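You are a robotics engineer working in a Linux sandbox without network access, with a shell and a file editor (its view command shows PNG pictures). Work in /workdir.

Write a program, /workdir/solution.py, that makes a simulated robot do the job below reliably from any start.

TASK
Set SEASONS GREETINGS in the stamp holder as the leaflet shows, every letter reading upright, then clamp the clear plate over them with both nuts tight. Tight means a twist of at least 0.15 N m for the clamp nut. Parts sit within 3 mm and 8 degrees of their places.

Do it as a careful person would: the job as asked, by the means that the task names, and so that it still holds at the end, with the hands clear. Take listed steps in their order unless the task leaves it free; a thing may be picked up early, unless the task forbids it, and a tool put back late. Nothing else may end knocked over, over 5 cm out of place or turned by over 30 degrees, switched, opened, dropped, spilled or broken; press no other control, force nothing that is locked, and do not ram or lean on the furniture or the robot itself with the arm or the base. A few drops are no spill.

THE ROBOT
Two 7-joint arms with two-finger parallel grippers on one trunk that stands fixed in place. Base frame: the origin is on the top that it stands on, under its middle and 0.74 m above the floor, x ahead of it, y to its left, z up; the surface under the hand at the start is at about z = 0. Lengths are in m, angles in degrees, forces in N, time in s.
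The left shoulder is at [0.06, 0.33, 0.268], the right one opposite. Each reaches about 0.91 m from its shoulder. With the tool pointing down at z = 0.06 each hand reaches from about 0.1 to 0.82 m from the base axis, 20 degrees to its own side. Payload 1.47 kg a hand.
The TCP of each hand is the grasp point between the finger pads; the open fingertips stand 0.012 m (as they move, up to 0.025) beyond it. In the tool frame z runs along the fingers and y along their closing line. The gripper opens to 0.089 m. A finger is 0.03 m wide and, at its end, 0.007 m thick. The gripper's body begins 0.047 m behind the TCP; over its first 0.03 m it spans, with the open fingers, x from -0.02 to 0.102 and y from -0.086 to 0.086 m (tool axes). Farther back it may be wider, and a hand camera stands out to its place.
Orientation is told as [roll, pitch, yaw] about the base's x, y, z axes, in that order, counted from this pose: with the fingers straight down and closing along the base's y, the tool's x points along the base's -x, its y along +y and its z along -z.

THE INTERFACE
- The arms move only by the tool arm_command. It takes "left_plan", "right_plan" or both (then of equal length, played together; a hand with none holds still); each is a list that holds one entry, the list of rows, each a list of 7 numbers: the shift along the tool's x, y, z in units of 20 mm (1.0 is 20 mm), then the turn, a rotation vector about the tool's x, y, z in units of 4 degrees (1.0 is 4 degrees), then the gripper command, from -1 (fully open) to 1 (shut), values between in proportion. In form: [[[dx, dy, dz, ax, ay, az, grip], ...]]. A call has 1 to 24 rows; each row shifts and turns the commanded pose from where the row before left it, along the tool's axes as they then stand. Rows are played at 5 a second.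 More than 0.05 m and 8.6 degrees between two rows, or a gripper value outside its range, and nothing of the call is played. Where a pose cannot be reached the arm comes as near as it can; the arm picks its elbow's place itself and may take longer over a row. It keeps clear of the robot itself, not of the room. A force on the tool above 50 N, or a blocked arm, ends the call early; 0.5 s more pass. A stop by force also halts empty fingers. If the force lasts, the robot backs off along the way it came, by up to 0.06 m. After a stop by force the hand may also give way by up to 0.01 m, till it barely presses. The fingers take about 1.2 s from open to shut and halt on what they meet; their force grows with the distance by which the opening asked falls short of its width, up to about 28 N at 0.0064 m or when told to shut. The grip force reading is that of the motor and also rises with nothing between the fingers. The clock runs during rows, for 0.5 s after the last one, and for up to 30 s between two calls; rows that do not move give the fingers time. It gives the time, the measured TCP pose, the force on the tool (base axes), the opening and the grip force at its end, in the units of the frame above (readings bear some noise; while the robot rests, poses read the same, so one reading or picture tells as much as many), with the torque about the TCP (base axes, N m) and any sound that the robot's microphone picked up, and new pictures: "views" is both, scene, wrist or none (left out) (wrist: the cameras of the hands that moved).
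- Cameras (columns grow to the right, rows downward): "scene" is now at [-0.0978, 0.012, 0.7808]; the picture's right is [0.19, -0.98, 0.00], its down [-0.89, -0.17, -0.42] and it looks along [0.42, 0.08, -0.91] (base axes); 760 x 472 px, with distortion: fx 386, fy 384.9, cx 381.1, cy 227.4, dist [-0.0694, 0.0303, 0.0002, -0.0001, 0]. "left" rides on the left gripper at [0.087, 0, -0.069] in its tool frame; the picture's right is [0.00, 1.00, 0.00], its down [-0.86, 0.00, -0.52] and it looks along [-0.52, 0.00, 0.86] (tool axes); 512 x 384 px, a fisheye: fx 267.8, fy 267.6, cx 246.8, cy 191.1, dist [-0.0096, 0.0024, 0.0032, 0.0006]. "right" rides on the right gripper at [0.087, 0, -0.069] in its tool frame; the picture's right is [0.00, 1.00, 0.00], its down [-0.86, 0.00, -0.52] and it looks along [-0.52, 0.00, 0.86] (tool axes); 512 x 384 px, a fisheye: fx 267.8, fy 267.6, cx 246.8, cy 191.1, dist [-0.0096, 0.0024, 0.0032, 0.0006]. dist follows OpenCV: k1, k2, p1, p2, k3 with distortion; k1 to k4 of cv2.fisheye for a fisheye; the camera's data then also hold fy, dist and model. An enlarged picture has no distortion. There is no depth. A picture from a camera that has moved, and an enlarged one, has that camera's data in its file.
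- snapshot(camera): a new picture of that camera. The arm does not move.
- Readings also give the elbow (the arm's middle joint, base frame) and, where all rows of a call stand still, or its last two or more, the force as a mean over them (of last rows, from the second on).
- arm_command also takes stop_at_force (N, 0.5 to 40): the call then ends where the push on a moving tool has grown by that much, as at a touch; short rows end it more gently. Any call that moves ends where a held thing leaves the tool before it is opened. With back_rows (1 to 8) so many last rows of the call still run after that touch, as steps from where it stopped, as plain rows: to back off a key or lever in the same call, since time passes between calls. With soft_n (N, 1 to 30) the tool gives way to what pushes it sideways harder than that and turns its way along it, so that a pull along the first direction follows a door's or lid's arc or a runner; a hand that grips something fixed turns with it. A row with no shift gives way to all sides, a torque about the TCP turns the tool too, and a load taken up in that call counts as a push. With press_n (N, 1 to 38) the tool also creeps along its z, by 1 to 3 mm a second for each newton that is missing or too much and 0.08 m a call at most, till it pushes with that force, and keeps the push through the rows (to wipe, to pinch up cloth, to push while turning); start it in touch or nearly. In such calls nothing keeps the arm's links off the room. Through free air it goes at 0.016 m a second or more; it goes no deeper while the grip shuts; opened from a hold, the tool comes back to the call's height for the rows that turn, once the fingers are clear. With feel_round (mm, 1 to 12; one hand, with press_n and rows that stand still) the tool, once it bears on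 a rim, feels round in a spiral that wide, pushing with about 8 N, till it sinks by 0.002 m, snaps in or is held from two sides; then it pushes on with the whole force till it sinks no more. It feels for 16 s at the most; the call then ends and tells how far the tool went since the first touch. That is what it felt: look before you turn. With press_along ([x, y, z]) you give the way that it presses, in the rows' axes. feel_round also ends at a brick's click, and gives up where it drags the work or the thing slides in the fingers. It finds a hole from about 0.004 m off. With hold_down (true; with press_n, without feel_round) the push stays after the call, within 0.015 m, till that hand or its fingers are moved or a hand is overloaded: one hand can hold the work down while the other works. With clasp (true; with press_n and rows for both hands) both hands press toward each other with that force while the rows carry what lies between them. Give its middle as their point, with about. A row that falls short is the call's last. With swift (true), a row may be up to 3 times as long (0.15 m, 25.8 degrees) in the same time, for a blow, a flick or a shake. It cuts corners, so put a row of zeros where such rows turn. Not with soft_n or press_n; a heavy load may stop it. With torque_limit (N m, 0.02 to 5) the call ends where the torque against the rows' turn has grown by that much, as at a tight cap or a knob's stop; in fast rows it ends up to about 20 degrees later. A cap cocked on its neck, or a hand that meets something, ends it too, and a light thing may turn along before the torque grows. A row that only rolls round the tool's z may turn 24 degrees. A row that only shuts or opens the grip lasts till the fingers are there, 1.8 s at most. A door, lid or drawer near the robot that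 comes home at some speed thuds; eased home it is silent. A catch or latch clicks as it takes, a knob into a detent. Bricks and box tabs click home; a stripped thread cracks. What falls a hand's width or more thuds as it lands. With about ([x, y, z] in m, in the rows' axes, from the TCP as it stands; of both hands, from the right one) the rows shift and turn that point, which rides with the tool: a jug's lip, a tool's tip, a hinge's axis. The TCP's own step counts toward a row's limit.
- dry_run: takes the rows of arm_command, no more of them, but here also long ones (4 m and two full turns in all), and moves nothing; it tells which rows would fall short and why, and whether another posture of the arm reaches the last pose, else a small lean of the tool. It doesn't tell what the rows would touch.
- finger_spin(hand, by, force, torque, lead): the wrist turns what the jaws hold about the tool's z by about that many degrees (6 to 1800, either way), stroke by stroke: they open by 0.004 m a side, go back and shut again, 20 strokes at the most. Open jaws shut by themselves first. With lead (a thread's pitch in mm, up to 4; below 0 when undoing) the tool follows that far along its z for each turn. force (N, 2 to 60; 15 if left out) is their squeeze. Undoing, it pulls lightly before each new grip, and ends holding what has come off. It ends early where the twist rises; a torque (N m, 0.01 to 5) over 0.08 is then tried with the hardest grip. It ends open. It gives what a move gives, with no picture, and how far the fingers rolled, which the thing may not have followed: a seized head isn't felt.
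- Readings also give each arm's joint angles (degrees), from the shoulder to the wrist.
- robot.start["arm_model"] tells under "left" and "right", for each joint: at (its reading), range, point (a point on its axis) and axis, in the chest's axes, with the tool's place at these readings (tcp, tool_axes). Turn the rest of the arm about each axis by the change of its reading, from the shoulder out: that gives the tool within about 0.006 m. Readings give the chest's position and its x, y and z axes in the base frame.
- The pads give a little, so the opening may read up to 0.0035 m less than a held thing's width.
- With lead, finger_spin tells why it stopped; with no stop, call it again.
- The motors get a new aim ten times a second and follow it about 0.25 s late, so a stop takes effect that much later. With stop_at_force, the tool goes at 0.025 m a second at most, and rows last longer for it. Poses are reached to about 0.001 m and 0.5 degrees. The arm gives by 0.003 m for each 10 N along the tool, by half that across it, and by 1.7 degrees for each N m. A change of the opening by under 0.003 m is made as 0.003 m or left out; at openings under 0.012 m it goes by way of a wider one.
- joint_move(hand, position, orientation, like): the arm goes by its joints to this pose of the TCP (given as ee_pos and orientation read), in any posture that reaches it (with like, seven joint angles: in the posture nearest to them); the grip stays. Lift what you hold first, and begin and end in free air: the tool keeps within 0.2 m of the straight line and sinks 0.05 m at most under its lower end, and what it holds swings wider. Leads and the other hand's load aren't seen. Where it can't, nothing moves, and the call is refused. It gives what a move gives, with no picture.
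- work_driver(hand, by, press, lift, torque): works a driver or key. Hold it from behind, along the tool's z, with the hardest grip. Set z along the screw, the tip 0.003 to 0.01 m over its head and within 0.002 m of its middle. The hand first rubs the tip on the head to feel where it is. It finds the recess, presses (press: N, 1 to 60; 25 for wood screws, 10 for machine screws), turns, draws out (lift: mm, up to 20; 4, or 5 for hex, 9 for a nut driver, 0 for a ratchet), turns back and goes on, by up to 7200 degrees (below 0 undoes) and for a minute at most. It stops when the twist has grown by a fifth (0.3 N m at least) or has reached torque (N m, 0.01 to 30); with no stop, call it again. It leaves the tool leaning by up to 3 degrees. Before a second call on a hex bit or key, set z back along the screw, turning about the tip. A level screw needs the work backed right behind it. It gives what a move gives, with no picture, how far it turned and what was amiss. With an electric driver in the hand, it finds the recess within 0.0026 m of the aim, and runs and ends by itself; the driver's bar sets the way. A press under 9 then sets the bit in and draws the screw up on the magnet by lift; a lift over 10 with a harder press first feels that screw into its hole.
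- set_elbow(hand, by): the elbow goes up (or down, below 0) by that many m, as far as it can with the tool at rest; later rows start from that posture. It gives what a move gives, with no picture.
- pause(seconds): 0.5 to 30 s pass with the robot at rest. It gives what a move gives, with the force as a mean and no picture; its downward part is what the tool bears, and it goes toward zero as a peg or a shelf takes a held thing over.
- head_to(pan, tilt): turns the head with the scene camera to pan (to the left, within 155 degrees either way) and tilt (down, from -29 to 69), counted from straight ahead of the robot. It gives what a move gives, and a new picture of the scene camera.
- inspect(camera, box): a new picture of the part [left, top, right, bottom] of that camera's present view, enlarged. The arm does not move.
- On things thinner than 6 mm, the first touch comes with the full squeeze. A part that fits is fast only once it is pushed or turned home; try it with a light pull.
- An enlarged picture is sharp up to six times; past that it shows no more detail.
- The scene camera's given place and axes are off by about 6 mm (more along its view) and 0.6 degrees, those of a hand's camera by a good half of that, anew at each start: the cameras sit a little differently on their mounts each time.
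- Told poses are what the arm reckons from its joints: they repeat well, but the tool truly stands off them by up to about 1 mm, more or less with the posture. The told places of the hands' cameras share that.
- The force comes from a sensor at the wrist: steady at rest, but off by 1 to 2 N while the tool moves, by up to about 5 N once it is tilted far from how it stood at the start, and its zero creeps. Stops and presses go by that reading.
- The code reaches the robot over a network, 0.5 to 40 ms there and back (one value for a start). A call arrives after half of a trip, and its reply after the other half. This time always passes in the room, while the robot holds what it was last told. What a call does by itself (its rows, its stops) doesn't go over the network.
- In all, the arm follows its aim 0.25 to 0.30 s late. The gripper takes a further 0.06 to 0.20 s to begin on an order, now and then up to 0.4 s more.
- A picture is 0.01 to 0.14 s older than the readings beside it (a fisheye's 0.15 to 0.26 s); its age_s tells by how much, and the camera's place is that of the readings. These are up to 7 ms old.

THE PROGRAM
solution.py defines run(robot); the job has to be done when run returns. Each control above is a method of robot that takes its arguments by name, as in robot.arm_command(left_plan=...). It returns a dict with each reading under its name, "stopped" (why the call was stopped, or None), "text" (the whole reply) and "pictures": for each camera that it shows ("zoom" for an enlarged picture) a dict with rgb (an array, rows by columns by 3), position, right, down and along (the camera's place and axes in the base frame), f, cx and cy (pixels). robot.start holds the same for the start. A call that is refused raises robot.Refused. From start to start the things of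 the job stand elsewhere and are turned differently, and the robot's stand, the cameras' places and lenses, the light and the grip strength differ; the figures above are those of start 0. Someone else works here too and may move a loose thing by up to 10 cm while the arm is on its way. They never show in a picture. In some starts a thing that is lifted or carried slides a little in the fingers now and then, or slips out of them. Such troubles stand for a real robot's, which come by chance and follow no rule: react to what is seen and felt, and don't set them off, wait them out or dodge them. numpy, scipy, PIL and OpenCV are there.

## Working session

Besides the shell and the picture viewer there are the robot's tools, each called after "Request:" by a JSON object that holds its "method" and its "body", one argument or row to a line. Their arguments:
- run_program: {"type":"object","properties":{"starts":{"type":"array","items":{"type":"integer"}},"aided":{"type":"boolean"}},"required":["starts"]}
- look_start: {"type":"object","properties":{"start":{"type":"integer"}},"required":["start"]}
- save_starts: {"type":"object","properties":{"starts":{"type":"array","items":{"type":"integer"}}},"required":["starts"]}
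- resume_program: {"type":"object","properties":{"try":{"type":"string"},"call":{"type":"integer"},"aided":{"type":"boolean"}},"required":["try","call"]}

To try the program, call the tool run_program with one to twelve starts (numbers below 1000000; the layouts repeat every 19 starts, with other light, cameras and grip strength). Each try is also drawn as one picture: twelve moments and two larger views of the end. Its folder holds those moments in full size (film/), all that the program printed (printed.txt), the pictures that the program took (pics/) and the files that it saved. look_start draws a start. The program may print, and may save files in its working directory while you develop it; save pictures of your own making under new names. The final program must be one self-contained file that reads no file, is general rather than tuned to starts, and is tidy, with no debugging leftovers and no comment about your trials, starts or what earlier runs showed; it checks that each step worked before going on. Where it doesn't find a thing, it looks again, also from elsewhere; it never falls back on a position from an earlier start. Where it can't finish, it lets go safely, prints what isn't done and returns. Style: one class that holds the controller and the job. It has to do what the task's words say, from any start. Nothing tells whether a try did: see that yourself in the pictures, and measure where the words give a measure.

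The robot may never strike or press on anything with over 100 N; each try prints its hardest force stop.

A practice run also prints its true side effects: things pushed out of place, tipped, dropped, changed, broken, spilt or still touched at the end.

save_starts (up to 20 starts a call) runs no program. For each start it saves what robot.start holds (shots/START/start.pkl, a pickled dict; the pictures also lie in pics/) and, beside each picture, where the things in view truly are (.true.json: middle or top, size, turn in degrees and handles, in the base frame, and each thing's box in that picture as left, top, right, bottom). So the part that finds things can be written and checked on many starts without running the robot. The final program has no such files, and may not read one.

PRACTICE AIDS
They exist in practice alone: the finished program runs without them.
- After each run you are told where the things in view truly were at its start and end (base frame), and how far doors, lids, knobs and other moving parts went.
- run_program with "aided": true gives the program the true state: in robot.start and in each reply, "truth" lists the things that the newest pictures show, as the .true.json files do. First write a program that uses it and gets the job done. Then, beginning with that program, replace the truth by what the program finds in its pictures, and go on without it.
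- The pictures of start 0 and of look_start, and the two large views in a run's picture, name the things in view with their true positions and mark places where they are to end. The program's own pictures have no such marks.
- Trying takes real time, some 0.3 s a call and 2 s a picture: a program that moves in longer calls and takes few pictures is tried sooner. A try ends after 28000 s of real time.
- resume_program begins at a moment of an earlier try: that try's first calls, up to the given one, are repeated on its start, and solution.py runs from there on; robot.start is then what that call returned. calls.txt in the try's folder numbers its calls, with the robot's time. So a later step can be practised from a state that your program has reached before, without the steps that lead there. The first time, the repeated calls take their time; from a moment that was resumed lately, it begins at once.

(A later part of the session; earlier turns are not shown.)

Request:
{"method": "run_program", "body": {
  "starts": [124,128,138,131,136,122,135,121,129,132,126,134]
}}

```text
start 124: the program ran to its end; ended at 1241 s after 556 calls; force stops 0; side effects: none; picture: runs/048_start124/film.png
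truly, at the start (base frame, m): peg letter s middle [0.506, 0.25, 0.028], turned 75.0 degrees; peg letter e middle [0.299, 0.394, 0.028], turned -171.0 degrees; peg letter a middle [0.36, -0.197, 0.028], turned -38.0 degrees; peg letter s middle [0.455, 0.243, 0.028], turned 22.0 degrees; peg letter o middle [0.487, -0.17, 0.028], turned 51.0 degrees; peg letter n middle [0.416, -0.203, 0.028], turned -39.0 degrees; peg letter s middle [0.418, -0.041, 0.028], turned -17.0 degrees; peg letter g middle [0.371, 0.425, 0.028], turned -96.0 degrees; peg letter r middle [0.449, 0.201, 0.028], turned -79.0 degrees; peg letter e middle [0.283, -0.179, 0.028], turned -36.0 degrees; peg letter e middle [0.484, 0.408, 0.028], turned -15.0 degrees; peg letter t middle [0.455, 0.335, 0.032], turned 180.0 degrees; peg letter i middle [0.476, 0.053, 0.028], turned -41.0 degrees; peg letter n middle [0.301, 0.356, 0.028], turned -67.0 degrees; peg letter g middle [0.345, -0.115, 0.032], turned -90.0 degrees; peg letter s middle [0.503, 0.138, 0.028], turned -14.0 degrees
truly, at the end (base frame, m): peg letter s middle [0.369, 0.03, 0.031], turned -90.0 degrees; peg letter e middle [0.369, 0.15, 0.03], turned -90.0 degrees; peg letter a middle [0.411, 0.129, 0.03], turned -90.0 degrees; peg letter s middle [0.411, 0.169, 0.03], turned -90.0 degrees; peg letter o middle [0.411, 0.09, 0.03], turned 90.0 degrees; peg letter n middle [0.411, 0.07, 0.031], turned -90.0 degrees; peg letter s middle [0.411, 0.05, 0.031], turned -90.0 degrees; peg letter g middle [0.369, 0.05, 0.031], turned -90.0 degrees; peg letter r middle [0.369, 0.17, 0.031], turned -90.0 degrees; peg letter e middle [0.369, 0.129, 0.031], turned -90.0 degrees; peg letter e middle [0.411, 0.149, 0.03], turned -90.0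 degrees; peg letter t middle [0.369, 0.11, 0.031], turned -90.0 degrees; peg letter i middle [0.369, 0.09, 0.031], turned -90.0 degrees; peg letter n middle [0.369, 0.07, 0.031], turned -90.0 degrees; peg letter g middle [0.37, 0.19, 0.03], turned -90.0 degrees; peg letter s middle [0.411, 0.109, 0.03], turned -90.0 degrees
Trouble: no nut could be brought to its place
Trouble: no nut could be brought to its place
The letters are set and the plate is clamped.

start 128: the program ran to its end; ended at 1096 s after 511 calls; force stops 0; side effects: none; picture: runs/048_start128/film.png
truly, at the start (base frame, m): peg letter s middle [0.376, 0.067, 0.028], turned 6.0 degrees; peg letter e middle [0.151, 0.25, 0.028], turned 27.0 degrees; peg letter a middle [0.2, -0.27, 0.028], turned -67.0 degrees; peg letter s middle [0.219, 0.116, 0.028], turned 71.0 degrees; peg letter o middle [0.371, -0.342, 0.028], turned -98.0 degrees; peg letter n middle [0.355, -0.265, 0.032], turned -90.0 degrees; peg letter s middle [0.366, -0.112, 0.028], turned 91.0 degrees; peg letter g middle [0.463, 0.271, 0.008], turned -78.0 degrees; peg letter r middle [0.388, -0.037, 0.028], turned -24.0 degrees; peg letter e middle [0.329, -0.339, 0.028], turned -92.0 degrees; peg letter e middle [0.448, 0.204, 0.008], turned -71.0 degrees; peg letter t middle [0.304, 0.274, 0.028], turned -161.0 degrees; peg letter i middle [0.245, -0.217, 0.032], turned -90.0 degrees; peg letter n middle [0.187, 0.274, 0.028], turned 155.0 degrees; peg letter g middle [0.254, -0.341, 0.028], turned 42.0 degrees; peg letter s middle [0.379, -0.165, 0.028], turned 39.0 degrees
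truly, at the end (base frame, m): peg letter s middle [0.311, -0.101, 0.031], turned -91.0 degrees; peg letter e middle [0.311, -0.001, 0.031], turned -90.0 degrees; peg letter a middle [0.311, -0.02, 0.031], turned -90.0 degrees; peg letter s middle [0.269, -0.12, 0.031], turned -90.0 degrees; peg letter o middle [0.311, -0.06, 0.031], turned -90.0 degrees; peg letter n middle [0.311, -0.08, 0.031], turned -90.0 degrees; peg letter s middle [0.311, -0.041, 0.031], turned -90.0 degrees; peg letter g middle [0.269, -0.1, 0.031], turned -90.0 degrees; peg letter r middle [0.269, 0.02, 0.03], turned -90.0 degrees; peg letter e middle [0.269, 0.0, 0.03], turned -90.0 degrees; peg letter e middle [0.269, -0.02, 0.03], turned -90.0 degrees; peg letter t middle [0.269, -0.04, 0.03], turned -90.0 degrees; peg letter i middle [0.269, -0.06, 0.03], turned -90.0 degrees; peg letter n middle [0.269, -0.08, 0.03], turned 89.0 degrees; peg letter g middle [0.269, 0.04, 0.03], turned -90.0 degrees; peg letter s middle [0.311, 0.02, 0.031], turned -90.0 degrees
The letters are set and the plate is clamped.

start 138: the program ran to its end; ended at 6454 s after 4014 calls; force stops 0; side effects: none; picture: runs/048_start138/film.png
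truly, at the start (base frame, m): peg letter s middle [0.444, 0.179, 0.028], turned 127.0 degrees; peg letter e middle [0.251, 0.155, 0.028], turned -63.0 degrees; peg letter a middle [0.503, -0.243, 0.018], turned -144.0 degrees; peg letter s middle [0.4, 0.143, 0.028], turned -3.0 degrees; peg letter o middle [0.265, -0.256, 0.028], turned 122.0 degrees; peg letter n middle [0.354, -0.242, 0.028], turned 128.0 degrees; peg letter s middle [0.42, 0.019, 0.028], turned 93.0 degrees; peg letter g middle [0.323, 0.37, 0.028], turned 50.0 degrees; peg letter r middle [0.458, 0.276, 0.028], turned -105.0 degrees; peg letter e middle [0.253, 0.051, 0.028], turned -25.0 degrees; peg letter e middle [0.244, 0.359, 0.028], turned -107.0 degrees; peg letter t middle [0.458, 0.374, 0.028], turned 40.0 degrees; peg letter i middle [0.295, -0.117, 0.032], turned -90.0 degrees; peg letter n middle [0.414, 0.358, 0.028], turned -19.0 degrees; peg letter g middle [0.199, -0.248, 0.028], turned 94.0 degrees; peg letter s middle [0.451, -0.008, 0.028], turned 72.0 degrees
truly, at the end (base frame, m): peg letter s middle [0.361, 0.12, 0.031], turned -90.0 degrees; peg letter e middle [0.361, 0.1, 0.031], turned -90.0 degrees; peg letter a middle [0.361, 0.081, 0.031], turned -90.0 degrees; peg letter s middle [0.319, -0.02, 0.031], turned -90.0 degrees; peg letter o middle [0.361, 0.04, 0.031], turned 90.0 degrees; peg letter n middle [0.361, 0.021, 0.031], turned 90.0 degrees; peg letter s middle [0.361, 0.061, 0.031], turned -90.0 degrees; peg letter g middle [0.319, 0.001, 0.031], turned -90.0 degrees; peg letter r middle [0.319, 0.12, 0.031], turned -90.0 degrees; peg letter e middle [0.319, 0.101, 0.031], turned -90.0 degrees; peg letter e middle [0.319, 0.081, 0.031], turned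 -90.0 degrees; peg letter t middle [0.319, 0.06, 0.031], turned -90.0 degrees; peg letter i middle [0.319, 0.04, 0.031], turned -90.0 degrees; peg letter n middle [0.319, 0.02, 0.031], turned -90.0 degrees; peg letter g middle [0.319, 0.14, 0.031], turned -90.0 degrees; peg letter s middle [0.361, 0.001, 0.031], turned -90.0 degrees
Trouble: no nut could be brought to its place
Trouble: no nut could be brought to its place
Trouble: no nut could be brought to its place
Trouble: no nut could be brought to its place
Trouble: no nut could be brought to its place
Trouble: no nut could be brought to its place
Trouble: no nut could be brought to its place
Trouble: no nut could be brought to its place
Trouble: no nut could be brought to its place
Trouble: no nut could be brought to its place
Trouble: no nut could be brought to its place
Trouble: no nut could be brought to its place
Trouble: no nut could be brought to its place
Trouble: no nut could be brought to its place
Trouble: no nut could be brought to its place
Trouble: no nut could be brought to its place
Trouble: no nut could be brought to its place
Trouble: no nut could be brought to its place
Trouble: no nut could be brought to its place
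Trouble: no nut could be brought to its place
Not done: set the nut, tighten the nuts

start 131: the program ran to its end; ended at 1188 s after 557 calls; force stops 0; side effects: none; picture: runs/048_start131/film.png
truly, at the start (base frame, m): peg letter s middle [0.602, 0.241, 0.008], turned -170.0 degrees; peg letter e middle [0.281, 0.355, 0.028], turned 120.0 degrees; peg letter a middle [0.266, -0.235, 0.028], turned 20.0 degrees; peg letter s middle [0.497, 0.086, 0.028], turned 65.0 degrees; peg letter o middle [0.315, -0.252, 0.028], turned -109.0 degrees; peg letter n middle [0.495, -0.187, 0.028], turned 51.0 degrees; peg letter s middle [0.474, 0.154, 0.028], turned -51.0 degrees; peg letter g middle [0.414, 0.374, 0.028], turned -68.0 degrees; peg letter r middle [0.472, 0.208, 0.028], turned -127.0 degrees; peg letter e middle [0.414, -0.245, 0.028], turned 53.0 degrees; peg letter e middle [0.244, 0.358, 0.028], turned -35.0 degrees; peg letter t middle [0.344, 0.363, 0.028], turned -158.0 degrees; peg letter i middle [0.329, -0.071, 0.028], turned 17.0 degrees; peg letter n middle [0.301, 0.304, 0.028], turned -131.0 degrees; peg letter g middle [0.499, -0.237, 0.028], turned 145.0 degrees; peg letter s middle [0.459, 0.01, 0.028], turned -105.0 degrees
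truly, at the end (base frame, m): peg letter s middle [0.368, -0.02, 0.03], turned -90.0 degrees; peg letter e middle [0.411, 0.1, 0.03], turned -90.0 degrees; peg letter a middle [0.411, 0.08, 0.03], turned -90.0 degrees; peg letter s middle [0.411, 0.12, 0.03], turned -90.0 degrees; peg letter o middle [0.411, 0.04, 0.03], turned -90.0 degrees; peg letter n middle [0.411, 0.02, 0.03], turned 90.0 degrees; peg letter s middle [0.41, 0.0, 0.03], turned -90.0 degrees; peg letter g middle [0.369, 0.0, 0.031], turned -90.0 degrees; peg letter r middle [0.369, 0.12, 0.03], turned -90.0 degrees; peg letter e middle [0.369, 0.08, 0.03], turned -90.0 degrees; peg letter e middle [0.369, 0.1, 0.03], turned -90.0 degrees; peg letter t middle [0.369, 0.06, 0.03], turned -90.0 degrees; peg letter i middle [0.369, 0.04, 0.03], turned 90.0 degrees; peg letter n middle [0.369, 0.02, 0.031], turned -90.0 degrees; peg letter g middle [0.369, 0.14, 0.03], turned -90.0 degrees; peg letter s middle [0.411, 0.06, 0.03], turned -90.0 degrees
Trouble: the left hand was stopped on its way
Trouble: a peg is not where it was seen
The letters are set and the plate is clamped.

start 136: the program ran to its end; ended at 1133 s after 509 calls; force stops 0; side effects: none; picture: runs/048_start136/film.png
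truly, at the start (base frame, m): peg letter s middle [0.488, 0.245, 0.028], turned 148.0 degrees; peg letter e middle [0.265, 0.341, 0.028], turned -69.0 degrees; peg letter a middle [0.249, -0.232, 0.028], turned -17.0 degrees; peg letter s middle [0.478, 0.136, 0.028], turned 50.0 degrees; peg letter o middle [0.406, -0.254, 0.028], turned 91.0 degrees; peg letter n middle [0.316, -0.185, 0.028], turned -91.0 degrees; peg letter s middle [0.5, -0.083, 0.028], turned -108.0 degrees; peg letter g middle [0.3, 0.208, 0.028], turned 120.0 degrees; peg letter r middle [0.503, 0.028, 0.028], turned 91.0 degrees; peg letter e middle [0.4, -0.213, 0.032], turned 0.0 degrees; peg letter e middle [0.268, 0.415, 0.008], turned 108.0 degrees; peg letter t middle [0.419, 0.374, 0.028], turned -39.0 degrees; peg letter i middle [0.326, 0.103, 0.028], turned 166.0 degrees; peg letter n middle [0.509, 0.364, 0.028], turned -86.0 degrees; peg letter g middle [0.337, -0.249, 0.028], turned 118.0 degrees; peg letter s middle [0.487, -0.121, 0.028], turned 44.0 degrees
truly, at the end (base frame, m): peg letter s middle [0.411, 0.119, 0.03], turned -90.0 degrees; peg letter e middle [0.411, 0.1, 0.031], turned -90.0 degrees; peg letter a middle [0.41, 0.079, 0.031], turned -90.0 degrees; peg letter s middle [0.41, 0.059, 0.031], turned -90.0 degrees; peg letter o middle [0.41, 0.04, 0.03], turned 90.0 degrees; peg letter n middle [0.41, 0.019, 0.03], turned -90.0 degrees; peg letter s middle [0.41, 0.0, 0.03], turned -90.0 degrees; peg letter g middle [0.369, 0.14, 0.03], turned -90.0 degrees; peg letter r middle [0.369, 0.119, 0.03], turned -91.0 degrees; peg letter e middle [0.369, 0.1, 0.03], turned -90.0 degrees; peg letter e middle [0.368, 0.08, 0.03], turned -90.0 degrees; peg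 letter t middle [0.368, 0.059, 0.03], turned -91.0 degrees; peg letter i middle [0.368, 0.04, 0.03], turned -90.0 degrees; peg letter n middle [0.368, 0.019, 0.03], turned -90.0 degrees; peg letter g middle [0.368, 0.0, 0.03], turned -90.0 degrees; peg letter s middle [0.368, -0.02, 0.03], turned -90.0 degrees
Trouble: the plate is not between the fingers
The letters are set and the plate is clamped.

start 122: the program ran to its end; ended at 1244 s after 591 calls; force stops 0; side effects: none; picture: runs/048_start122/film.png
truly, at the start (base frame, m): peg letter s middle [0.499, 0.086, 0.028], turned -31.0 degrees; peg letter e middle [0.233, 0.345, 0.028], turned -88.0 degrees; peg letter a middle [0.402, -0.251, 0.028], turned -77.0 degrees; peg letter s middle [0.494, 0.174, 0.028], turned -115.0 degrees; peg letter o middle [0.264, -0.232, 0.028], turned -165.0 degrees; peg letter n middle [0.471, -0.25, 0.028], turned 44.0 degrees; peg letter s middle [0.318, 0.136, 0.028], turned -158.0 degrees; peg letter g middle [0.506, 0.298, 0.028], turned -127.0 degrees; peg letter r middle [0.32, 0.198, 0.028], turned 82.0 degrees; peg letter e middle [0.361, -0.244, 0.028], turned -36.0 degrees; peg letter e middle [0.352, 0.356, 0.028], turned 71.0 degrees; peg letter t middle [0.492, 0.367, 0.028], turned 176.0 degrees; peg letter i middle [0.527, 0.136, 0.016], turned 4.0 degrees; peg letter n middle [0.377, 0.433, 0.008], turned -159.0 degrees; peg letter g middle [0.502, -0.161, 0.028], turned -20.0 degrees; peg letter s middle [0.307, -0.125, 0.028], turned 157.0 degrees
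truly, at the end (base frame, m): peg letter s middle [0.411, 0.06, 0.03], turned -90.0 degrees; peg letter e middle [0.369, 0.1, 0.03], turned -90.0 degrees; peg letter a middle [0.411, 0.08, 0.031], turned -90.0 degrees; peg letter s middle [0.369, -0.02, 0.031], turned -90.0 degrees; peg letter o middle [0.411, 0.04, 0.031], turned -90.0 degrees; peg letter n middle [0.411, 0.02, 0.031], turned 90.0 degrees; peg letter s middle [0.411, 0.0, 0.031], turned -90.0 degrees; peg letter g middle [0.369, 0.14, 0.03], turned -90.0 degrees; peg letter r middle [0.369, 0.12, 0.03], turned -90.0 degrees; peg letter e middle [0.369, 0.08, 0.03], turned -90.0 degrees; peg letter e middle [0.411, 0.1, 0.03], turned -90.0 degrees; peg letter t middle [0.369, 0.06, 0.03], turned -90.0 degrees; peg letter i middle [0.369, 0.04, 0.03], turned 90.0 degrees; peg letter n middle [0.369, 0.02, 0.03], turned -90.0 degrees; peg letter g middle [0.369, 0.0, 0.031], turned -90.0 degrees; peg letter s middle [0.411, 0.12, 0.03], turned -90.0 degrees
Trouble: the peg is not between the fingers
Trouble: the left hand was stopped on its way
Trouble: the right hand was stopped on its way
Trouble: the plate does not go in
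The letters are set and the plate is clamped.

start 135: the program ran to its end; ended at 1446 s after 607 calls; force stops 0; side effects: none; picture: runs/048_start135/film.png
truly, at the start (base frame, m): peg letter s middle [0.453, 0.094, 0.028], turned -58.0 degrees; peg letter e middle [0.264, 0.252, 0.028], turned 59.0 degrees; peg letter a middle [0.302, -0.32, 0.028], turned 105.0 degrees; peg letter s middle [0.523, 0.088, 0.008], turned -67.0 degrees; peg letter o middle [0.258, -0.341, 0.028], turned -153.0 degrees; peg letter n middle [0.425, -0.348, 0.028], turned 89.0 degrees; peg letter s middle [0.5, -0.216, 0.028], turned -68.0 degrees; peg letter g middle [0.463, 0.265, 0.018], turned 107.0 degrees; peg letter r middle [0.483, 0.03, 0.028], turned -120.0 degrees; peg letter e middle [0.385, -0.359, 0.028], turned -18.0 degrees; peg letter e middle [0.376, 0.266, 0.028], turned 52.0 degrees; peg letter t middle [0.307, 0.207, 0.028], turned 77.0 degrees; peg letter i middle [0.474, -0.034, 0.028], turned -125.0 degrees; peg letter n middle [0.508, 0.21, 0.028], turned 45.0 degrees; peg letter g middle [0.348, -0.354, 0.028], turned 140.0 degrees; peg letter s middle [0.465, -0.18, 0.028], turned 51.0 degrees
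truly, at the end (base frame, m): peg letter s middle [0.411, -0.039, 0.03], turned -90.0 degrees; peg letter e middle [0.369, 0.0, 0.03], turned -90.0 degrees; peg letter a middle [0.411, -0.02, 0.031], turned -90.0 degrees; peg letter s middle [0.369, -0.119, 0.031], turned -90.0 degrees; peg letter o middle [0.411, -0.059, 0.031], turned -90.0 degrees; peg letter n middle [0.411, -0.079, 0.031], turned 90.0 degrees; peg letter s middle [0.411, -0.099, 0.031], turned -90.0 degrees; peg letter g middle [0.369, -0.099, 0.031], turned -90.0 degrees; peg letter r middle [0.369, 0.02, 0.03], turned -90.0 degrees; peg letter e middle [0.369, -0.019, 0.03], turned -90.0 degrees; peg letter e middle [0.411, 0.001, 0.03], turned -90.0 degrees; peg letter t middle [0.369, -0.04, 0.03], turned -90.0 degrees; peg letter i middle [0.369, -0.059, 0.03], turned -90.0 degrees; peg letter n middle [0.369, -0.079, 0.031], turned 90.0 degrees; peg letter g middle [0.369, 0.041, 0.03], turned -91.0 degrees; peg letter s middle [0.411, 0.02, 0.03], turned -90.0 degrees
Trouble: the right hand was stopped on its way
The letters are set and the plate is clamped.

start 121: the program ran to its end; ended at 1163 s after 527 calls; force stops 0; side effects: none; picture: runs/048_start121/film.png
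truly, at the start (base frame, m): peg letter s middle [0.401, 0.129, 0.028], turned -106.0 degrees; peg letter e middle [0.41, 0.306, 0.028], turned -81.0 degrees; peg letter a middle [0.252, -0.256, 0.028], turned -147.0 degrees; peg letter s middle [0.455, 0.221, 0.028], turned -92.0 degrees; peg letter o middle [0.438, -0.291, 0.028], turned 31.0 degrees; peg letter n middle [0.428, -0.223, 0.028], turned 100.0 degrees; peg letter s middle [0.441, 0.013, 0.028], turned 136.0 degrees; peg letter g middle [0.458, 0.309, 0.028], turned -153.0 degrees; peg letter r middle [0.35, 0.187, 0.032], turned -90.0 degrees; peg letter e middle [0.392, -0.294, 0.028], turned 132.0 degrees; peg letter e middle [0.252, 0.23, 0.028], turned 100.0 degrees; peg letter t middle [0.405, 0.235, 0.032], turned -180.0 degrees; peg letter i middle [0.257, -0.194, 0.028], turned 34.0 degrees; peg letter n middle [0.279, 0.329, 0.028], turned -119.0 degrees; peg letter g middle [0.223, -0.303, 0.028], turned -18.0 degrees; peg letter s middle [0.475, -0.022, 0.019], turned 90.0 degrees
truly, at the end (base frame, m): peg letter s middle [0.36, -0.05, 0.03], turned -90.0 degrees; peg letter e middle [0.319, 0.05, 0.03], turned -90.0 degrees; peg letter a middle [0.361, 0.03, 0.03], turned -90.0 degrees; peg letter s middle [0.361, 0.07, 0.03], turned -90.0 degrees; peg letter o middle [0.361, -0.01, 0.031], turned 90.0 degrees; peg letter n middle [0.361, -0.03, 0.031], turned 90.0 degrees; peg letter s middle [0.361, 0.01, 0.03], turned -90.0 degrees; peg letter g middle [0.319, -0.05, 0.03], turned -90.0 degrees; peg letter r middle [0.319, 0.07, 0.03], turned -90.0 degrees; peg letter e middle [0.319, 0.03, 0.03], turned -90.0 degrees; peg letter e middle [0.361, 0.05, 0.03], turned -90.0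 degrees; peg letter t middle [0.319, 0.01, 0.03], turned -90.0 degrees; peg letter i middle [0.319, -0.01, 0.03], turned 90.0 degrees; peg letter n middle [0.319, -0.03, 0.03], turned -89.0 degrees; peg letter g middle [0.319, 0.09, 0.03], turned -90.0 degrees; peg letter s middle [0.319, -0.07, 0.03], turned -89.0 degrees
Trouble: the peg is not between the fingers
The letters are set and the plate is clamped.

start 129: the program ran to its end; ended at 1097 s after 505 calls; force stops 0; side effects: none; picture: runs/048_start129/film.png
truly, at the start (base frame, m): peg letter s middle [0.482, -0.081, 0.028], turned 5.0 degrees; peg letter e middle [0.315, 0.287, 0.028], turned -24.0 degrees; peg letter a middle [0.492, -0.163, 0.028], turned 80.0 degrees; peg letter s middle [0.486, 0.272, 0.028], turned 134.0 degrees; peg letter o middle [0.323, -0.223, 0.028], turned 176.0 degrees; peg letter n middle [0.401, -0.247, 0.028], turned -54.0 degrees; peg letter s middle [0.485, 0.059, 0.028], turned -40.0 degrees; peg letter g middle [0.271, 0.437, 0.018], turned -93.0 degrees; peg letter r middle [0.482, 0.119, 0.028], turned -34.0 degrees; peg letter e middle [0.276, -0.228, 0.028], turned -97.0 degrees; peg letter e middle [0.506, 0.307, 0.028], turned -19.0 degrees; peg letter t middle [0.483, 0.352, 0.028], turned 117.0 degrees; peg letter i middle [0.318, -0.061, 0.028], turned -44.0 degrees; peg letter n middle [0.354, 0.358, 0.028], turned 5.0 degrees; peg letter g middle [0.455, -0.248, 0.028], turned -28.0 degrees; peg letter s middle [0.525, 0.004, 0.02], turned -46.0 degrees
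truly, at the end (base frame, m): peg letter s middle [0.411, 0.0, 0.031], turned -90.0 degrees; peg letter e middle [0.412, 0.1, 0.03], turned -90.0 degrees; peg letter a middle [0.411, 0.08, 0.031], turned -90.0 degrees; peg letter s middle [0.411, 0.12, 0.031], turned -90.0 degrees; peg letter o middle [0.411, 0.04, 0.031], turned 90.0 degrees; peg letter n middle [0.411, 0.02, 0.031], turned -90.0 degrees; peg letter s middle [0.411, 0.06, 0.031], turned -90.0 degrees; peg letter g middle [0.369, 0.0, 0.03], turned -90.0 degrees; peg letter r middle [0.37, 0.12, 0.03], turned -90.0 degrees; peg letter e middle [0.369, 0.08, 0.03], turned -90.0 degrees; peg letter e middle [0.37, 0.1, 0.03], turned -90.0 degrees; peg letter t middle [0.369, 0.06, 0.03], turned -90.0 degrees; peg letter i middle [0.369, 0.04, 0.03], turned 90.0 degrees; peg letter n middle [0.369, 0.02, 0.03], turned -90.0 degrees; peg letter g middle [0.37, 0.14, 0.03], turned -90.0 degrees; peg letter s middle [0.369, -0.02, 0.03], turned -90.0 degrees
The letters are set and the plate is clamped.

start 132: the program ran to its end; ended at 1155 s after 509 calls; force stops 0; side effects: none; picture: runs/048_start132/film.png
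truly, at the start (base frame, m): peg letter s middle [0.451, 0.157, 0.028], turned -82.0 degrees; peg letter e middle [0.239, 0.351, 0.028], turned -152.0 degrees; peg letter a middle [0.4, -0.165, 0.032], turned -90.0 degrees; peg letter s middle [0.498, 0.235, 0.028], turned 145.0 degrees; peg letter o middle [0.345, -0.213, 0.032], turned -90.0 degrees; peg letter n middle [0.493, -0.246, 0.028], turned 116.0 degrees; peg letter s middle [0.486, 0.011, 0.028], turned 150.0 degrees; peg letter g middle [0.343, 0.378, 0.028], turned -161.0 degrees; peg letter r middle [0.499, 0.06, 0.028], turned -72.0 degrees; peg letter e middle [0.264, -0.254, 0.028], turned -93.0 degrees; peg letter e middle [0.458, 0.364, 0.028], turned -168.0 degrees; peg letter t middle [0.303, 0.347, 0.028], turned 120.0 degrees; peg letter i middle [0.526, -0.136, 0.016], turned 89.0 degrees; peg letter n middle [0.345, 0.333, 0.032], turned -90.0 degrees; peg letter g middle [0.528, -0.167, 0.008], turned -52.0 degrees; peg letter s middle [0.455, -0.037, 0.028], turned 6.0 degrees
truly, at the end (base frame, m): peg letter s middle [0.369, -0.02, 0.03], turned -90.0 degrees; peg letter e middle [0.369, 0.1, 0.03], turned -90.0 degrees; peg letter a middle [0.411, 0.08, 0.03], turned -91.0 degrees; peg letter s middle [0.411, 0.12, 0.03], turned -90.0 degrees; peg letter o middle [0.411, 0.04, 0.03], turned -90.0 degrees; peg letter n middle [0.411, 0.02, 0.03], turned 89.0 degrees; peg letter s middle [0.411, 0.06, 0.03], turned -90.0 degrees; peg letter g middle [0.369, 0.14, 0.03], turned -90.0 degrees; peg letter r middle [0.369, 0.12, 0.03], turned -90.0 degrees; peg letter e middle [0.369, 0.08, 0.03], turned -89.0 degrees; peg letter e middle [0.411, 0.1, 0.03], turned -92.0 degrees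; peg letter t middle [0.369, 0.06, 0.03], turned -90.0 degrees; peg letter i middle [0.369, 0.04, 0.03], turned 90.0 degrees; peg letter n middle [0.369, 0.02, 0.031], turned -90.0 degrees; peg letter g middle [0.369, 0.0, 0.031], turned -90.0 degrees; peg letter s middle [0.411, 0.0, 0.03], turned -90.0 degrees
The letters are set and the plate is clamped.

start 126: the program ran to its end; ended at 1079 s after 495 calls; force stops 0; side effects: none; picture: runs/048_start126/film.png
truly, at the start (base frame, m): peg letter s middle [0.494, 0.14, 0.028], turned -125.0 degrees; peg letter e middle [0.509, 0.346, 0.028], turned -14.0 degrees; peg letter a middle [0.461, -0.252, 0.028], turned 65.0 degrees; peg letter s middle [0.309, 0.047, 0.028], turned 151.0 degrees; peg letter o middle [0.266, -0.247, 0.028], turned 121.0 degrees; peg letter n middle [0.304, 0.111, 0.028], turned 93.0 degrees; peg letter s middle [0.48, -0.154, 0.028], turned 1.0 degrees; peg letter g middle [0.412, 0.359, 0.028], turned 3.0 degrees; peg letter r middle [0.502, 0.234, 0.028], turned 58.0 degrees; peg letter e middle [0.4, -0.213, 0.032], turned 0.0 degrees; peg letter e middle [0.311, 0.326, 0.028], turned 51.0 degrees; peg letter t middle [0.353, 0.377, 0.028], turned 117.0 degrees; peg letter i middle [0.32, -0.102, 0.028], turned 101.0 degrees; peg letter n middle [0.277, 0.362, 0.028], turned -132.0 degrees; peg letter g middle [0.546, -0.194, 0.008], turned 55.0 degrees; peg letter s middle [0.482, 0.091, 0.028], turned 104.0 degrees
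truly, at the end (base frame, m): peg letter s middle [0.369, -0.02, 0.031], turned -90.0 degrees; peg letter e middle [0.369, 0.1, 0.03], turned -90.0 degrees; peg letter a middle [0.411, 0.08, 0.03], turned -90.0 degrees; peg letter s middle [0.411, 0.0, 0.03], turned -90.0 degrees; peg letter o middle [0.411, 0.04, 0.03], turned 90.0 degrees; peg letter n middle [0.411, 0.02, 0.03], turned 90.0 degrees; peg letter s middle [0.411, 0.12, 0.03], turned -90.0 degrees; peg letter g middle [0.37, 0.14, 0.031], turned -91.0 degrees; peg letter r middle [0.37, 0.12, 0.031], turned -90.0 degrees; peg letter e middle [0.369, 0.08, 0.031], turned -90.0 degrees; peg letter e middle [0.411, 0.1, 0.03], turned -90.0 degrees; peg letter t middle [0.369, 0.06, 0.031], turned -90.0 degrees; peg letter i middle [0.369, 0.04, 0.031], turned 90.0 degrees; peg letter n middle [0.369, 0.02, 0.031], turned 90.0 degrees; peg letter g middle [0.369, 0.0, 0.031], turned -90.0 degrees; peg letter s middle [0.411, 0.06, 0.03], turned -90.0 degrees
The letters are set and the plate is clamped.

start 134: the program ran to its end; ended at 1327 s after 592 calls; force stops 0; side effects: none; picture: runs/048_start134/film.png
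truly, at the start (base frame, m): peg letter s middle [0.483, 0.151, 0.028], turned 27.0 degrees; peg letter e middle [0.4, 0.285, 0.032], turned 0.0 degrees; peg letter a middle [0.42, -0.24, 0.028], turned 21.0 degrees; peg letter s middle [0.49, 0.27, 0.028], turned 171.0 degrees; peg letter o middle [0.305, -0.161, 0.028], turned -170.0 degrees; peg letter n middle [0.483, -0.205, 0.028], turned 45.0 degrees; peg letter s middle [0.316, -0.116, 0.028], turned 144.0 degrees; peg letter g middle [0.421, 0.363, 0.028], turned -41.0 degrees; peg letter r middle [0.486, -0.014, 0.028], turned 115.0 degrees; peg letter e middle [0.563, -0.183, 0.008], turned -39.0 degrees; peg letter e middle [0.549, 0.364, 0.008], turned -30.0 degrees; peg letter t middle [0.349, 0.357, 0.028], turned -11.0 degrees; peg letter i middle [0.473, 0.033, 0.028], turned 99.0 degrees; peg letter n middle [0.258, 0.371, 0.028], turned 53.0 degrees; peg letter g middle [0.256, -0.252, 0.028], turned -157.0 degrees; peg letter s middle [0.455, -0.117, 0.032], turned -90.0 degrees
truly, at the end (base frame, m): peg letter s middle [0.411, 0.06, 0.031], turned -90.0 degrees; peg letter e middle [0.411, 0.1, 0.031], turned -90.0 degrees; peg letter a middle [0.411, 0.08, 0.031], turned -90.0 degrees; peg letter s middle [0.411, 0.12, 0.031], turned -90.0 degrees; peg letter o middle [0.411, 0.04, 0.031], turned -90.0 degrees; peg letter n middle [0.411, 0.02, 0.031], turned 90.0 degrees; peg letter s middle [0.369, -0.02, 0.031], turned -90.0 degrees; peg letter g middle [0.369, 0.0, 0.03], turned -90.0 degrees; peg letter r middle [0.369, 0.12, 0.03], turned -90.0 degrees; peg letter e middle [0.369, 0.1, 0.03], turned -90.0 degrees; peg letter e middle [0.369, 0.08, 0.03], turned -90.0 degrees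; peg letter t middle [0.369, 0.06, 0.03], turned -90.0 degrees; peg letter i middle [0.369, 0.04, 0.03], turned 90.0 degrees; peg letter n middle [0.369, 0.02, 0.03], turned -90.0 degrees; peg letter g middle [0.369, 0.14, 0.03], turned -90.0 degrees; peg letter s middle [0.411, 0.0, 0.031], turned -90.0 degrees
Trouble: a peg is not where it was seen
Trouble: no hand gets a view of a peg
The letters are set and the plate is clamped.
```

```bash
cd /workdir && grep -c "" runs/048_start138/log.txt; grep -v "glide\|travel\|locate\| fit \|  text\| read " runs/048_start138/log.txt | awk '/plan plate/{f=1} f' | head -70 | cut -c1-220; grep "NEAR WALL\|was blocked\|REFUSED" runs/048*/log.txt | cut -c1-220 | head -20
```

```text
6654
 499.2   673 c346 plan plate ('left', None, [239.0, -61.0, 18.0], 'tilt 0/0', [0.0, 0.0, 21.0], ('aside', [235.0, -135.0, 18.0], 0))
 506.9   680 c350 measure nut None [238.89 -61.05  18.03] [ 0. -0. -0.] tilt 0 
 506.9   686 c350 plan plate ('left', None, [239.0, -61.0, 18.0], 'tilt 0/0', [0.0, 0.0, 21.0], ('aside', [235.0, -135.0, 18.0], 0))
 519.4   697 c357 held shift [-0.46  0.26 -0.42] [-0.2  0.5  0. ] goal [0. 0. 0.] 
 522.4   701 c359   stopped arm_command stopped in row 4 (left hand): the force on the tool changed  [[-0.5, 0.2, 0.5], [-0.3, 0.2, 0.1]]
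 525.1   705 c362 measure nut None [ 234.21 -136.11   18.04] [-0.  -0.   0.1] tilt 0 
 525.1   715 c362 plan plate ('left', None, [190.0, -24.0, 18.0], 'tilt 0/0', [4.0, -0.0, 21.0], ('aside', [425.0, 45.0, 18.0], 0))
 531.4   722 c365 measure nut None [189.68 -24.01  18.06] [-0. -0. -0.] tilt 0 
 531.4   731 c365 plan plate ('left', None, [190.0, -24.0, 18.0], 'tilt 0/0', [0.0, 0.0, 21.0], ('aside', [425.0, 45.0, 18.0], 0))
 546.9   745 c374 held shift [-0.13 -0.41 -0.18] [0.  0.2 0. ] goal [0. 0. 0.] 
 552.2   753 c379 measure nut None [424.62  44.69  18.09] [ 0.  -0.  59.9] tilt 0 
 552.2   754 c379 plan plate ('left', None, [136.0, 142.0, 6.0], 'tilt 28/30', [5.5, -0.0, 34.0], ('aside', [230.0, 60.0, 22.0], 0))
 558.5   768 c384 measure plate None [134.07 141.1   11.07] [-0.2 -5.5 11.2] tilt 5 
 558.5   768 c384 plan plate ('right', None, [134.0, 141.0, 11.0], 'tilt 5/0', [-15.0, -0.0, 29.0], 'FINAL')
 574.4   790 c391 measure plate None [134.11 140.32  10.7 ] [-0.6 -5.5 11.2] tilt 6 
 574.4   790 c391 plan plate ('right', None, [134.0, 140.0, 11.0], 'tilt 6/0', [-15.0, -0.0, 29.0], 'FINAL')
 586.3   803 c398 held shift [-0.08  0.5   0.22] [ 0.1  0.1 -0.1] goal [-0.09 -1.36 -0.29] 
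 597.0   825 c404 measure plate None [338.94  59.52  54.02] [-2.7 -0.2 -0. ] tilt 3 
 597.0   825 c404 plan nut ('left', None, [425.0, 45.0, 18.0], 'tilt 0/0', [-0.0, -0.0, 19.0], 'FINAL')
 609.0   834 c409 measure nut None [424.44  44.87  18.06] [-0. -0. 60.] tilt 0 
 609.0   835 c409 plan nut ('left', None, [424.0, 45.0, 18.0], 'tilt 0/0', [-0.0, -0.0, 19.0], 'FINAL')
 618.5   844 c416 held shift [-0.14  0.05 -0.19] [-0.   0.3  0. ] goal [ 0.06  0.05 -0.11] 
 621.8   848 c418   stopped arm_command stopped in row 6 (left hand): the force on the tool changed  [[-0.9, 0.2, 0.1], [-0.5, 0.2, 0.0]]
 686.1   951 c419 spin left 947 {} rolled 947.0 tool [339.5 169.3  83.5] [ 141.2 -111.5   -0.4] T [-0.01, -0.12, 0.0] F [-0.7, 0.0, -0.4]
 750.4  1066 c420 spin left 947 {} rolled 947.0 tool [339.6 170.   81.7] [  84.7 -158.7   -0.8] T [-0.01, -0.08, 0.01] F [-0.5, 0.1, -0.5]
 753.0  1071 c423 measure nut None [339.59 170.89  61.35] [-0.  -0.  29.6] tilt 0 
 753.0  1075 c423 plan nut ('left', None, [234.0, -136.0, 18.0], 'tilt 0/0', [0.0, 0.0, 21.0], ('aside', [425.0, 15.0, 18.0], 0))
 762.0  1083 c427 measure nut None [ 233.61 -135.95   17.91] [-0.   0.  -0.1] tilt 0 
 762.0  1088 c427 plan nut ('left', None, [234.0, -136.0, 18.0], 'tilt 0/0', [0.0, 0.0, 21.0], ('aside', [235.0, -105.0, 18.0], 0))
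 773.6  1099 c434 held shift [-0.64  0.36 -0.71] [ 0.   0.4 -0. ] goal [0. 0. 0.] 
 776.6  1102 c436   stopped arm_command stopped in row 4 (left hand): the force on the tool changed  [[-0.8, 0.4, -0.1], [-0.2, 0.3, 0.0]]
 778.9  1106 c439 measure nut None [ 234.87 -104.79   17.97] [-0.  0.  0.] tilt 0 
 778.9  1109 c439 plan nut ('left', None, [235.0, -105.0, 18.0], 'tilt 0/0', [0.0, 0.0, 21.0], ('aside', [235.0, -105.0, 18.0], 0))
 783.3  1114 c441 measure nut None [ 234.19 -105.3    17.92] [-0.  0.  0.] tilt 0 
 783.3  1116 c441 plan nut ('left', None, [234.0, -105.0, 18.0], 'tilt 0/0', [0.0, 0.0, 21.0], ('aside', [235.0, -105.0, 18.0], 0))
 794.6  1126 c448 held shift [-0.75  0.35 -0.79] [ 0.   0.5 -0. ] goal [0. 0. 0.] 
 797.5  1129 c450   stopped arm_command stopped in row 4 (left hand): the force on the tool changed  [[-1.0, -0.1, -0.5], [-0.2, 0.3, 0.1]]
 799.7  1133 c453 measure nut None [ 235.16 -105.02   18.05] [-0.   0.  -0.1] tilt 0 
 799.7  1138 c453 plan nut ('left', None, [235.0, -105.0, 18.0], 'tilt 0/0', [0.0, 0.0, 21.0], ('aside', [235.0, -105.0, 18.0], 0))
 804.1  1142 c455 measure nut None [ 235.32 -104.52   18.07] [-0.   0.   0.1] tilt 0 
 804.1  1145 c455 plan nut ('left', None, [235.0, -105.0, 18.0], 'tilt 0/0', [0.0, 0.0, 21.0], ('aside', [235.0, -105.0, 18.0], 0))
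 814.9  1156 c462 held shift [ 0.16 -0.13  0.12] [-0.2  0.  -0. ] goal [0. 0. 0.] 
 817.8  1159 c464   stopped arm_command stopped in row 4 (left hand): the force on the tool changed  [[-0.5, 0.1, -0.3], [-0.2, 0.5, -0.1]]
 820.1  1163 c467 measure nut None [ 234.25 -106.08   18.04] [-0.  0.  0.] tilt 0 
 820.1  1165 c467 plan nut ('left', None, [234.0, -106.0, 18.0], 'tilt 0/0', [0.0, 0.0, 21.0], ('aside', [235.0, -105.0, 18.0], 0))
 824.2  1169 c469 measure nut None [ 233.93 -105.88   18.03] [-0.   0.  -0.1] tilt 0 
 824.2  1171 c469 plan nut ('left', None, [234.0, -106.0, 18.0], 'tilt 0/0', [0.0, 0.0, 21.0], ('aside', [235.0, -105.0, 18.0], 0))
 835.2  1180 c476 held shift [-0.41 -0.49 -0.37] [-0.1  0.4  0. ] goal [0. 0. 0.] 
 838.2  1183 c478   stopped arm_command stopped in row 4 (left hand): the force on the tool changed  [[-0.7, 0.7, 0.0], [-0.2, 0.3, 0.0]]
 840.7  1186 c481 measure nut None [ 233.68 -105.53   17.94] [-0.  0. -0.] tilt 0 
 840.7  1188 c481 plan nut ('left', None, [234.0, -106.0, 18.0], 'tilt 0/0', [0.0, 0.0, 21.0], ('aside', [235.0, -105.0, 18.0], 0))
 844.3  1192 c483 measure nut None [ 233.43 -105.74   18.02] [-0.   0.   0.1] tilt 0 
 844.3  1194 c483 plan nut ('left', None, [233.0, -106.0, 18.0], 'tilt 0/0', [0.0, 0.0, 21.0], ('aside', [235.0, -105.0, 18.0], 0))
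 855.6  1205 c490 held shift [-0.54  0.01 -0.57] [-0.1  0.2  0. ] goal [0. 0. 0.] 
 858.5  1210 c492   stopped arm_command stopped in row 4 (left hand): the force on the tool changed  [[-0.6, 0.1, -0.2], [-0.1, 0.4, 0.0]]
 861.0  1214 c495 measure nut None [ 235.5  -104.52   18.13] [-0.   0.  -0.1] tilt 0 
 861.0  1218 c495 plan nut ('left', None, [236.0, -105.0, 18.0], 'tilt 0/0', [0.0, 0.0, 21.0], ('aside', [235.0, -105.0, 18.0], 0))
 865.7  1221 c497 measure nut None [ 234.99 -105.06   18.03] [-0.  0. -0.] tilt 0 
 865.7  1224 c497 plan nut ('left', None, [235.0, -105.0, 18.0], 'tilt 0/0', [0.0, 0.0, 21.0], ('aside', [235.0, -105.0, 18.0], 0))
 877.6  1236 c504 held shift [-0.35  0.51 -0.23] [-0.   0.3  0. ] goal [0. 0. 0.] 
 880.5  1239 c506   stopped arm_command stopped in row 4 (left hand): the force on the tool changed  [[-0.1, 0.3, 0.2], [0.0, 0.2, 0.1]]
 883.0  1243 c509 measure nut None [ 233.88 -105.13   17.94] [-0.  0. -0.] tilt 0 
 883.0  1245 c509 plan nut ('left', None, [234.0, -105.0, 18.0], 'tilt 0/0', [0.0, 0.0, 21.0], ('aside', [235.0, -105.0, 18.0], 0))
 887.0  1249 c511 measure nut None [ 234.1  -105.02   18.04] [-0.  0.  0.] tilt 0 
 887.0  1253 c511 plan nut ('left', None, [234.0, -105.0, 18.0], 'tilt 0/0', [0.0, 0.0, 21.0], ('aside', [235.0, -105.0, 18.0], 0))
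 898.6  1264 c518 held shift [ 0.09  0.04 -0.06] [-0.1 -0.1 -0. ] goal [0. 0. 0.] 
 901.6  1267 c520   stopped arm_command stopped in row 4 (left hand): the force on the tool changed  [[-0.3, 0.2, 0.3], [-0.2, 0.4, 0.1]]
 904.1  1271 c523 measure nut None [ 234.27 -105.42   18.05] [-0.  0.  0.] tilt 0 
 904.1  1274 c523 plan nut ('left', None, [234.0, -105.0, 18.0], 'tilt 0/0', [0.0, 0.0, 21.0], ('aside', [235.0, -105.0, 18.0], 0))
 908.7  1278 c525 measure nut None [ 234.1  -105.41   18.01] [-0.   0.  -0.1] tilt 0 
runs/048_start122/log.txt: 468.4   680 c307   REFUSED left [298. -44.  94.] [-0.39 -0.69 -0.61] [  38.   11.    0.  139.   74.   55. -141.] from [  5. -19.   1. 156.  36.  57. 155.]
runs/048_start122/log.txt: 469.3   682 c308   REFUSED left [298. -44.  94.] [-0.39 -0.69 -0.61] [  38.   11.    0.  139.   74.   55. -141.] from [  4. -24.   1. 153.  34.  64. 160.]
runs/048_start128/log.txt: 249.2   389 c163   REFUSED left [269.  40. 129.] [-0.  0. -1.] [  54.  -13.    0.  148.    0.   45. -126.] from [74. 56.  1. 50. -0. 74. 26.]
runs/048_start131/log.txt: 345.9   499 c217   NEAR WALL left -2 [ -26.2   43.9    1.1   95.2   32.   101.  -157.4]
runs/048_start131/log.txt: 626.8   839 c400   NEAR WALL left -1 [ -26.2   44.3    1.4   94.5   31.8  101.6 -156.5]
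```

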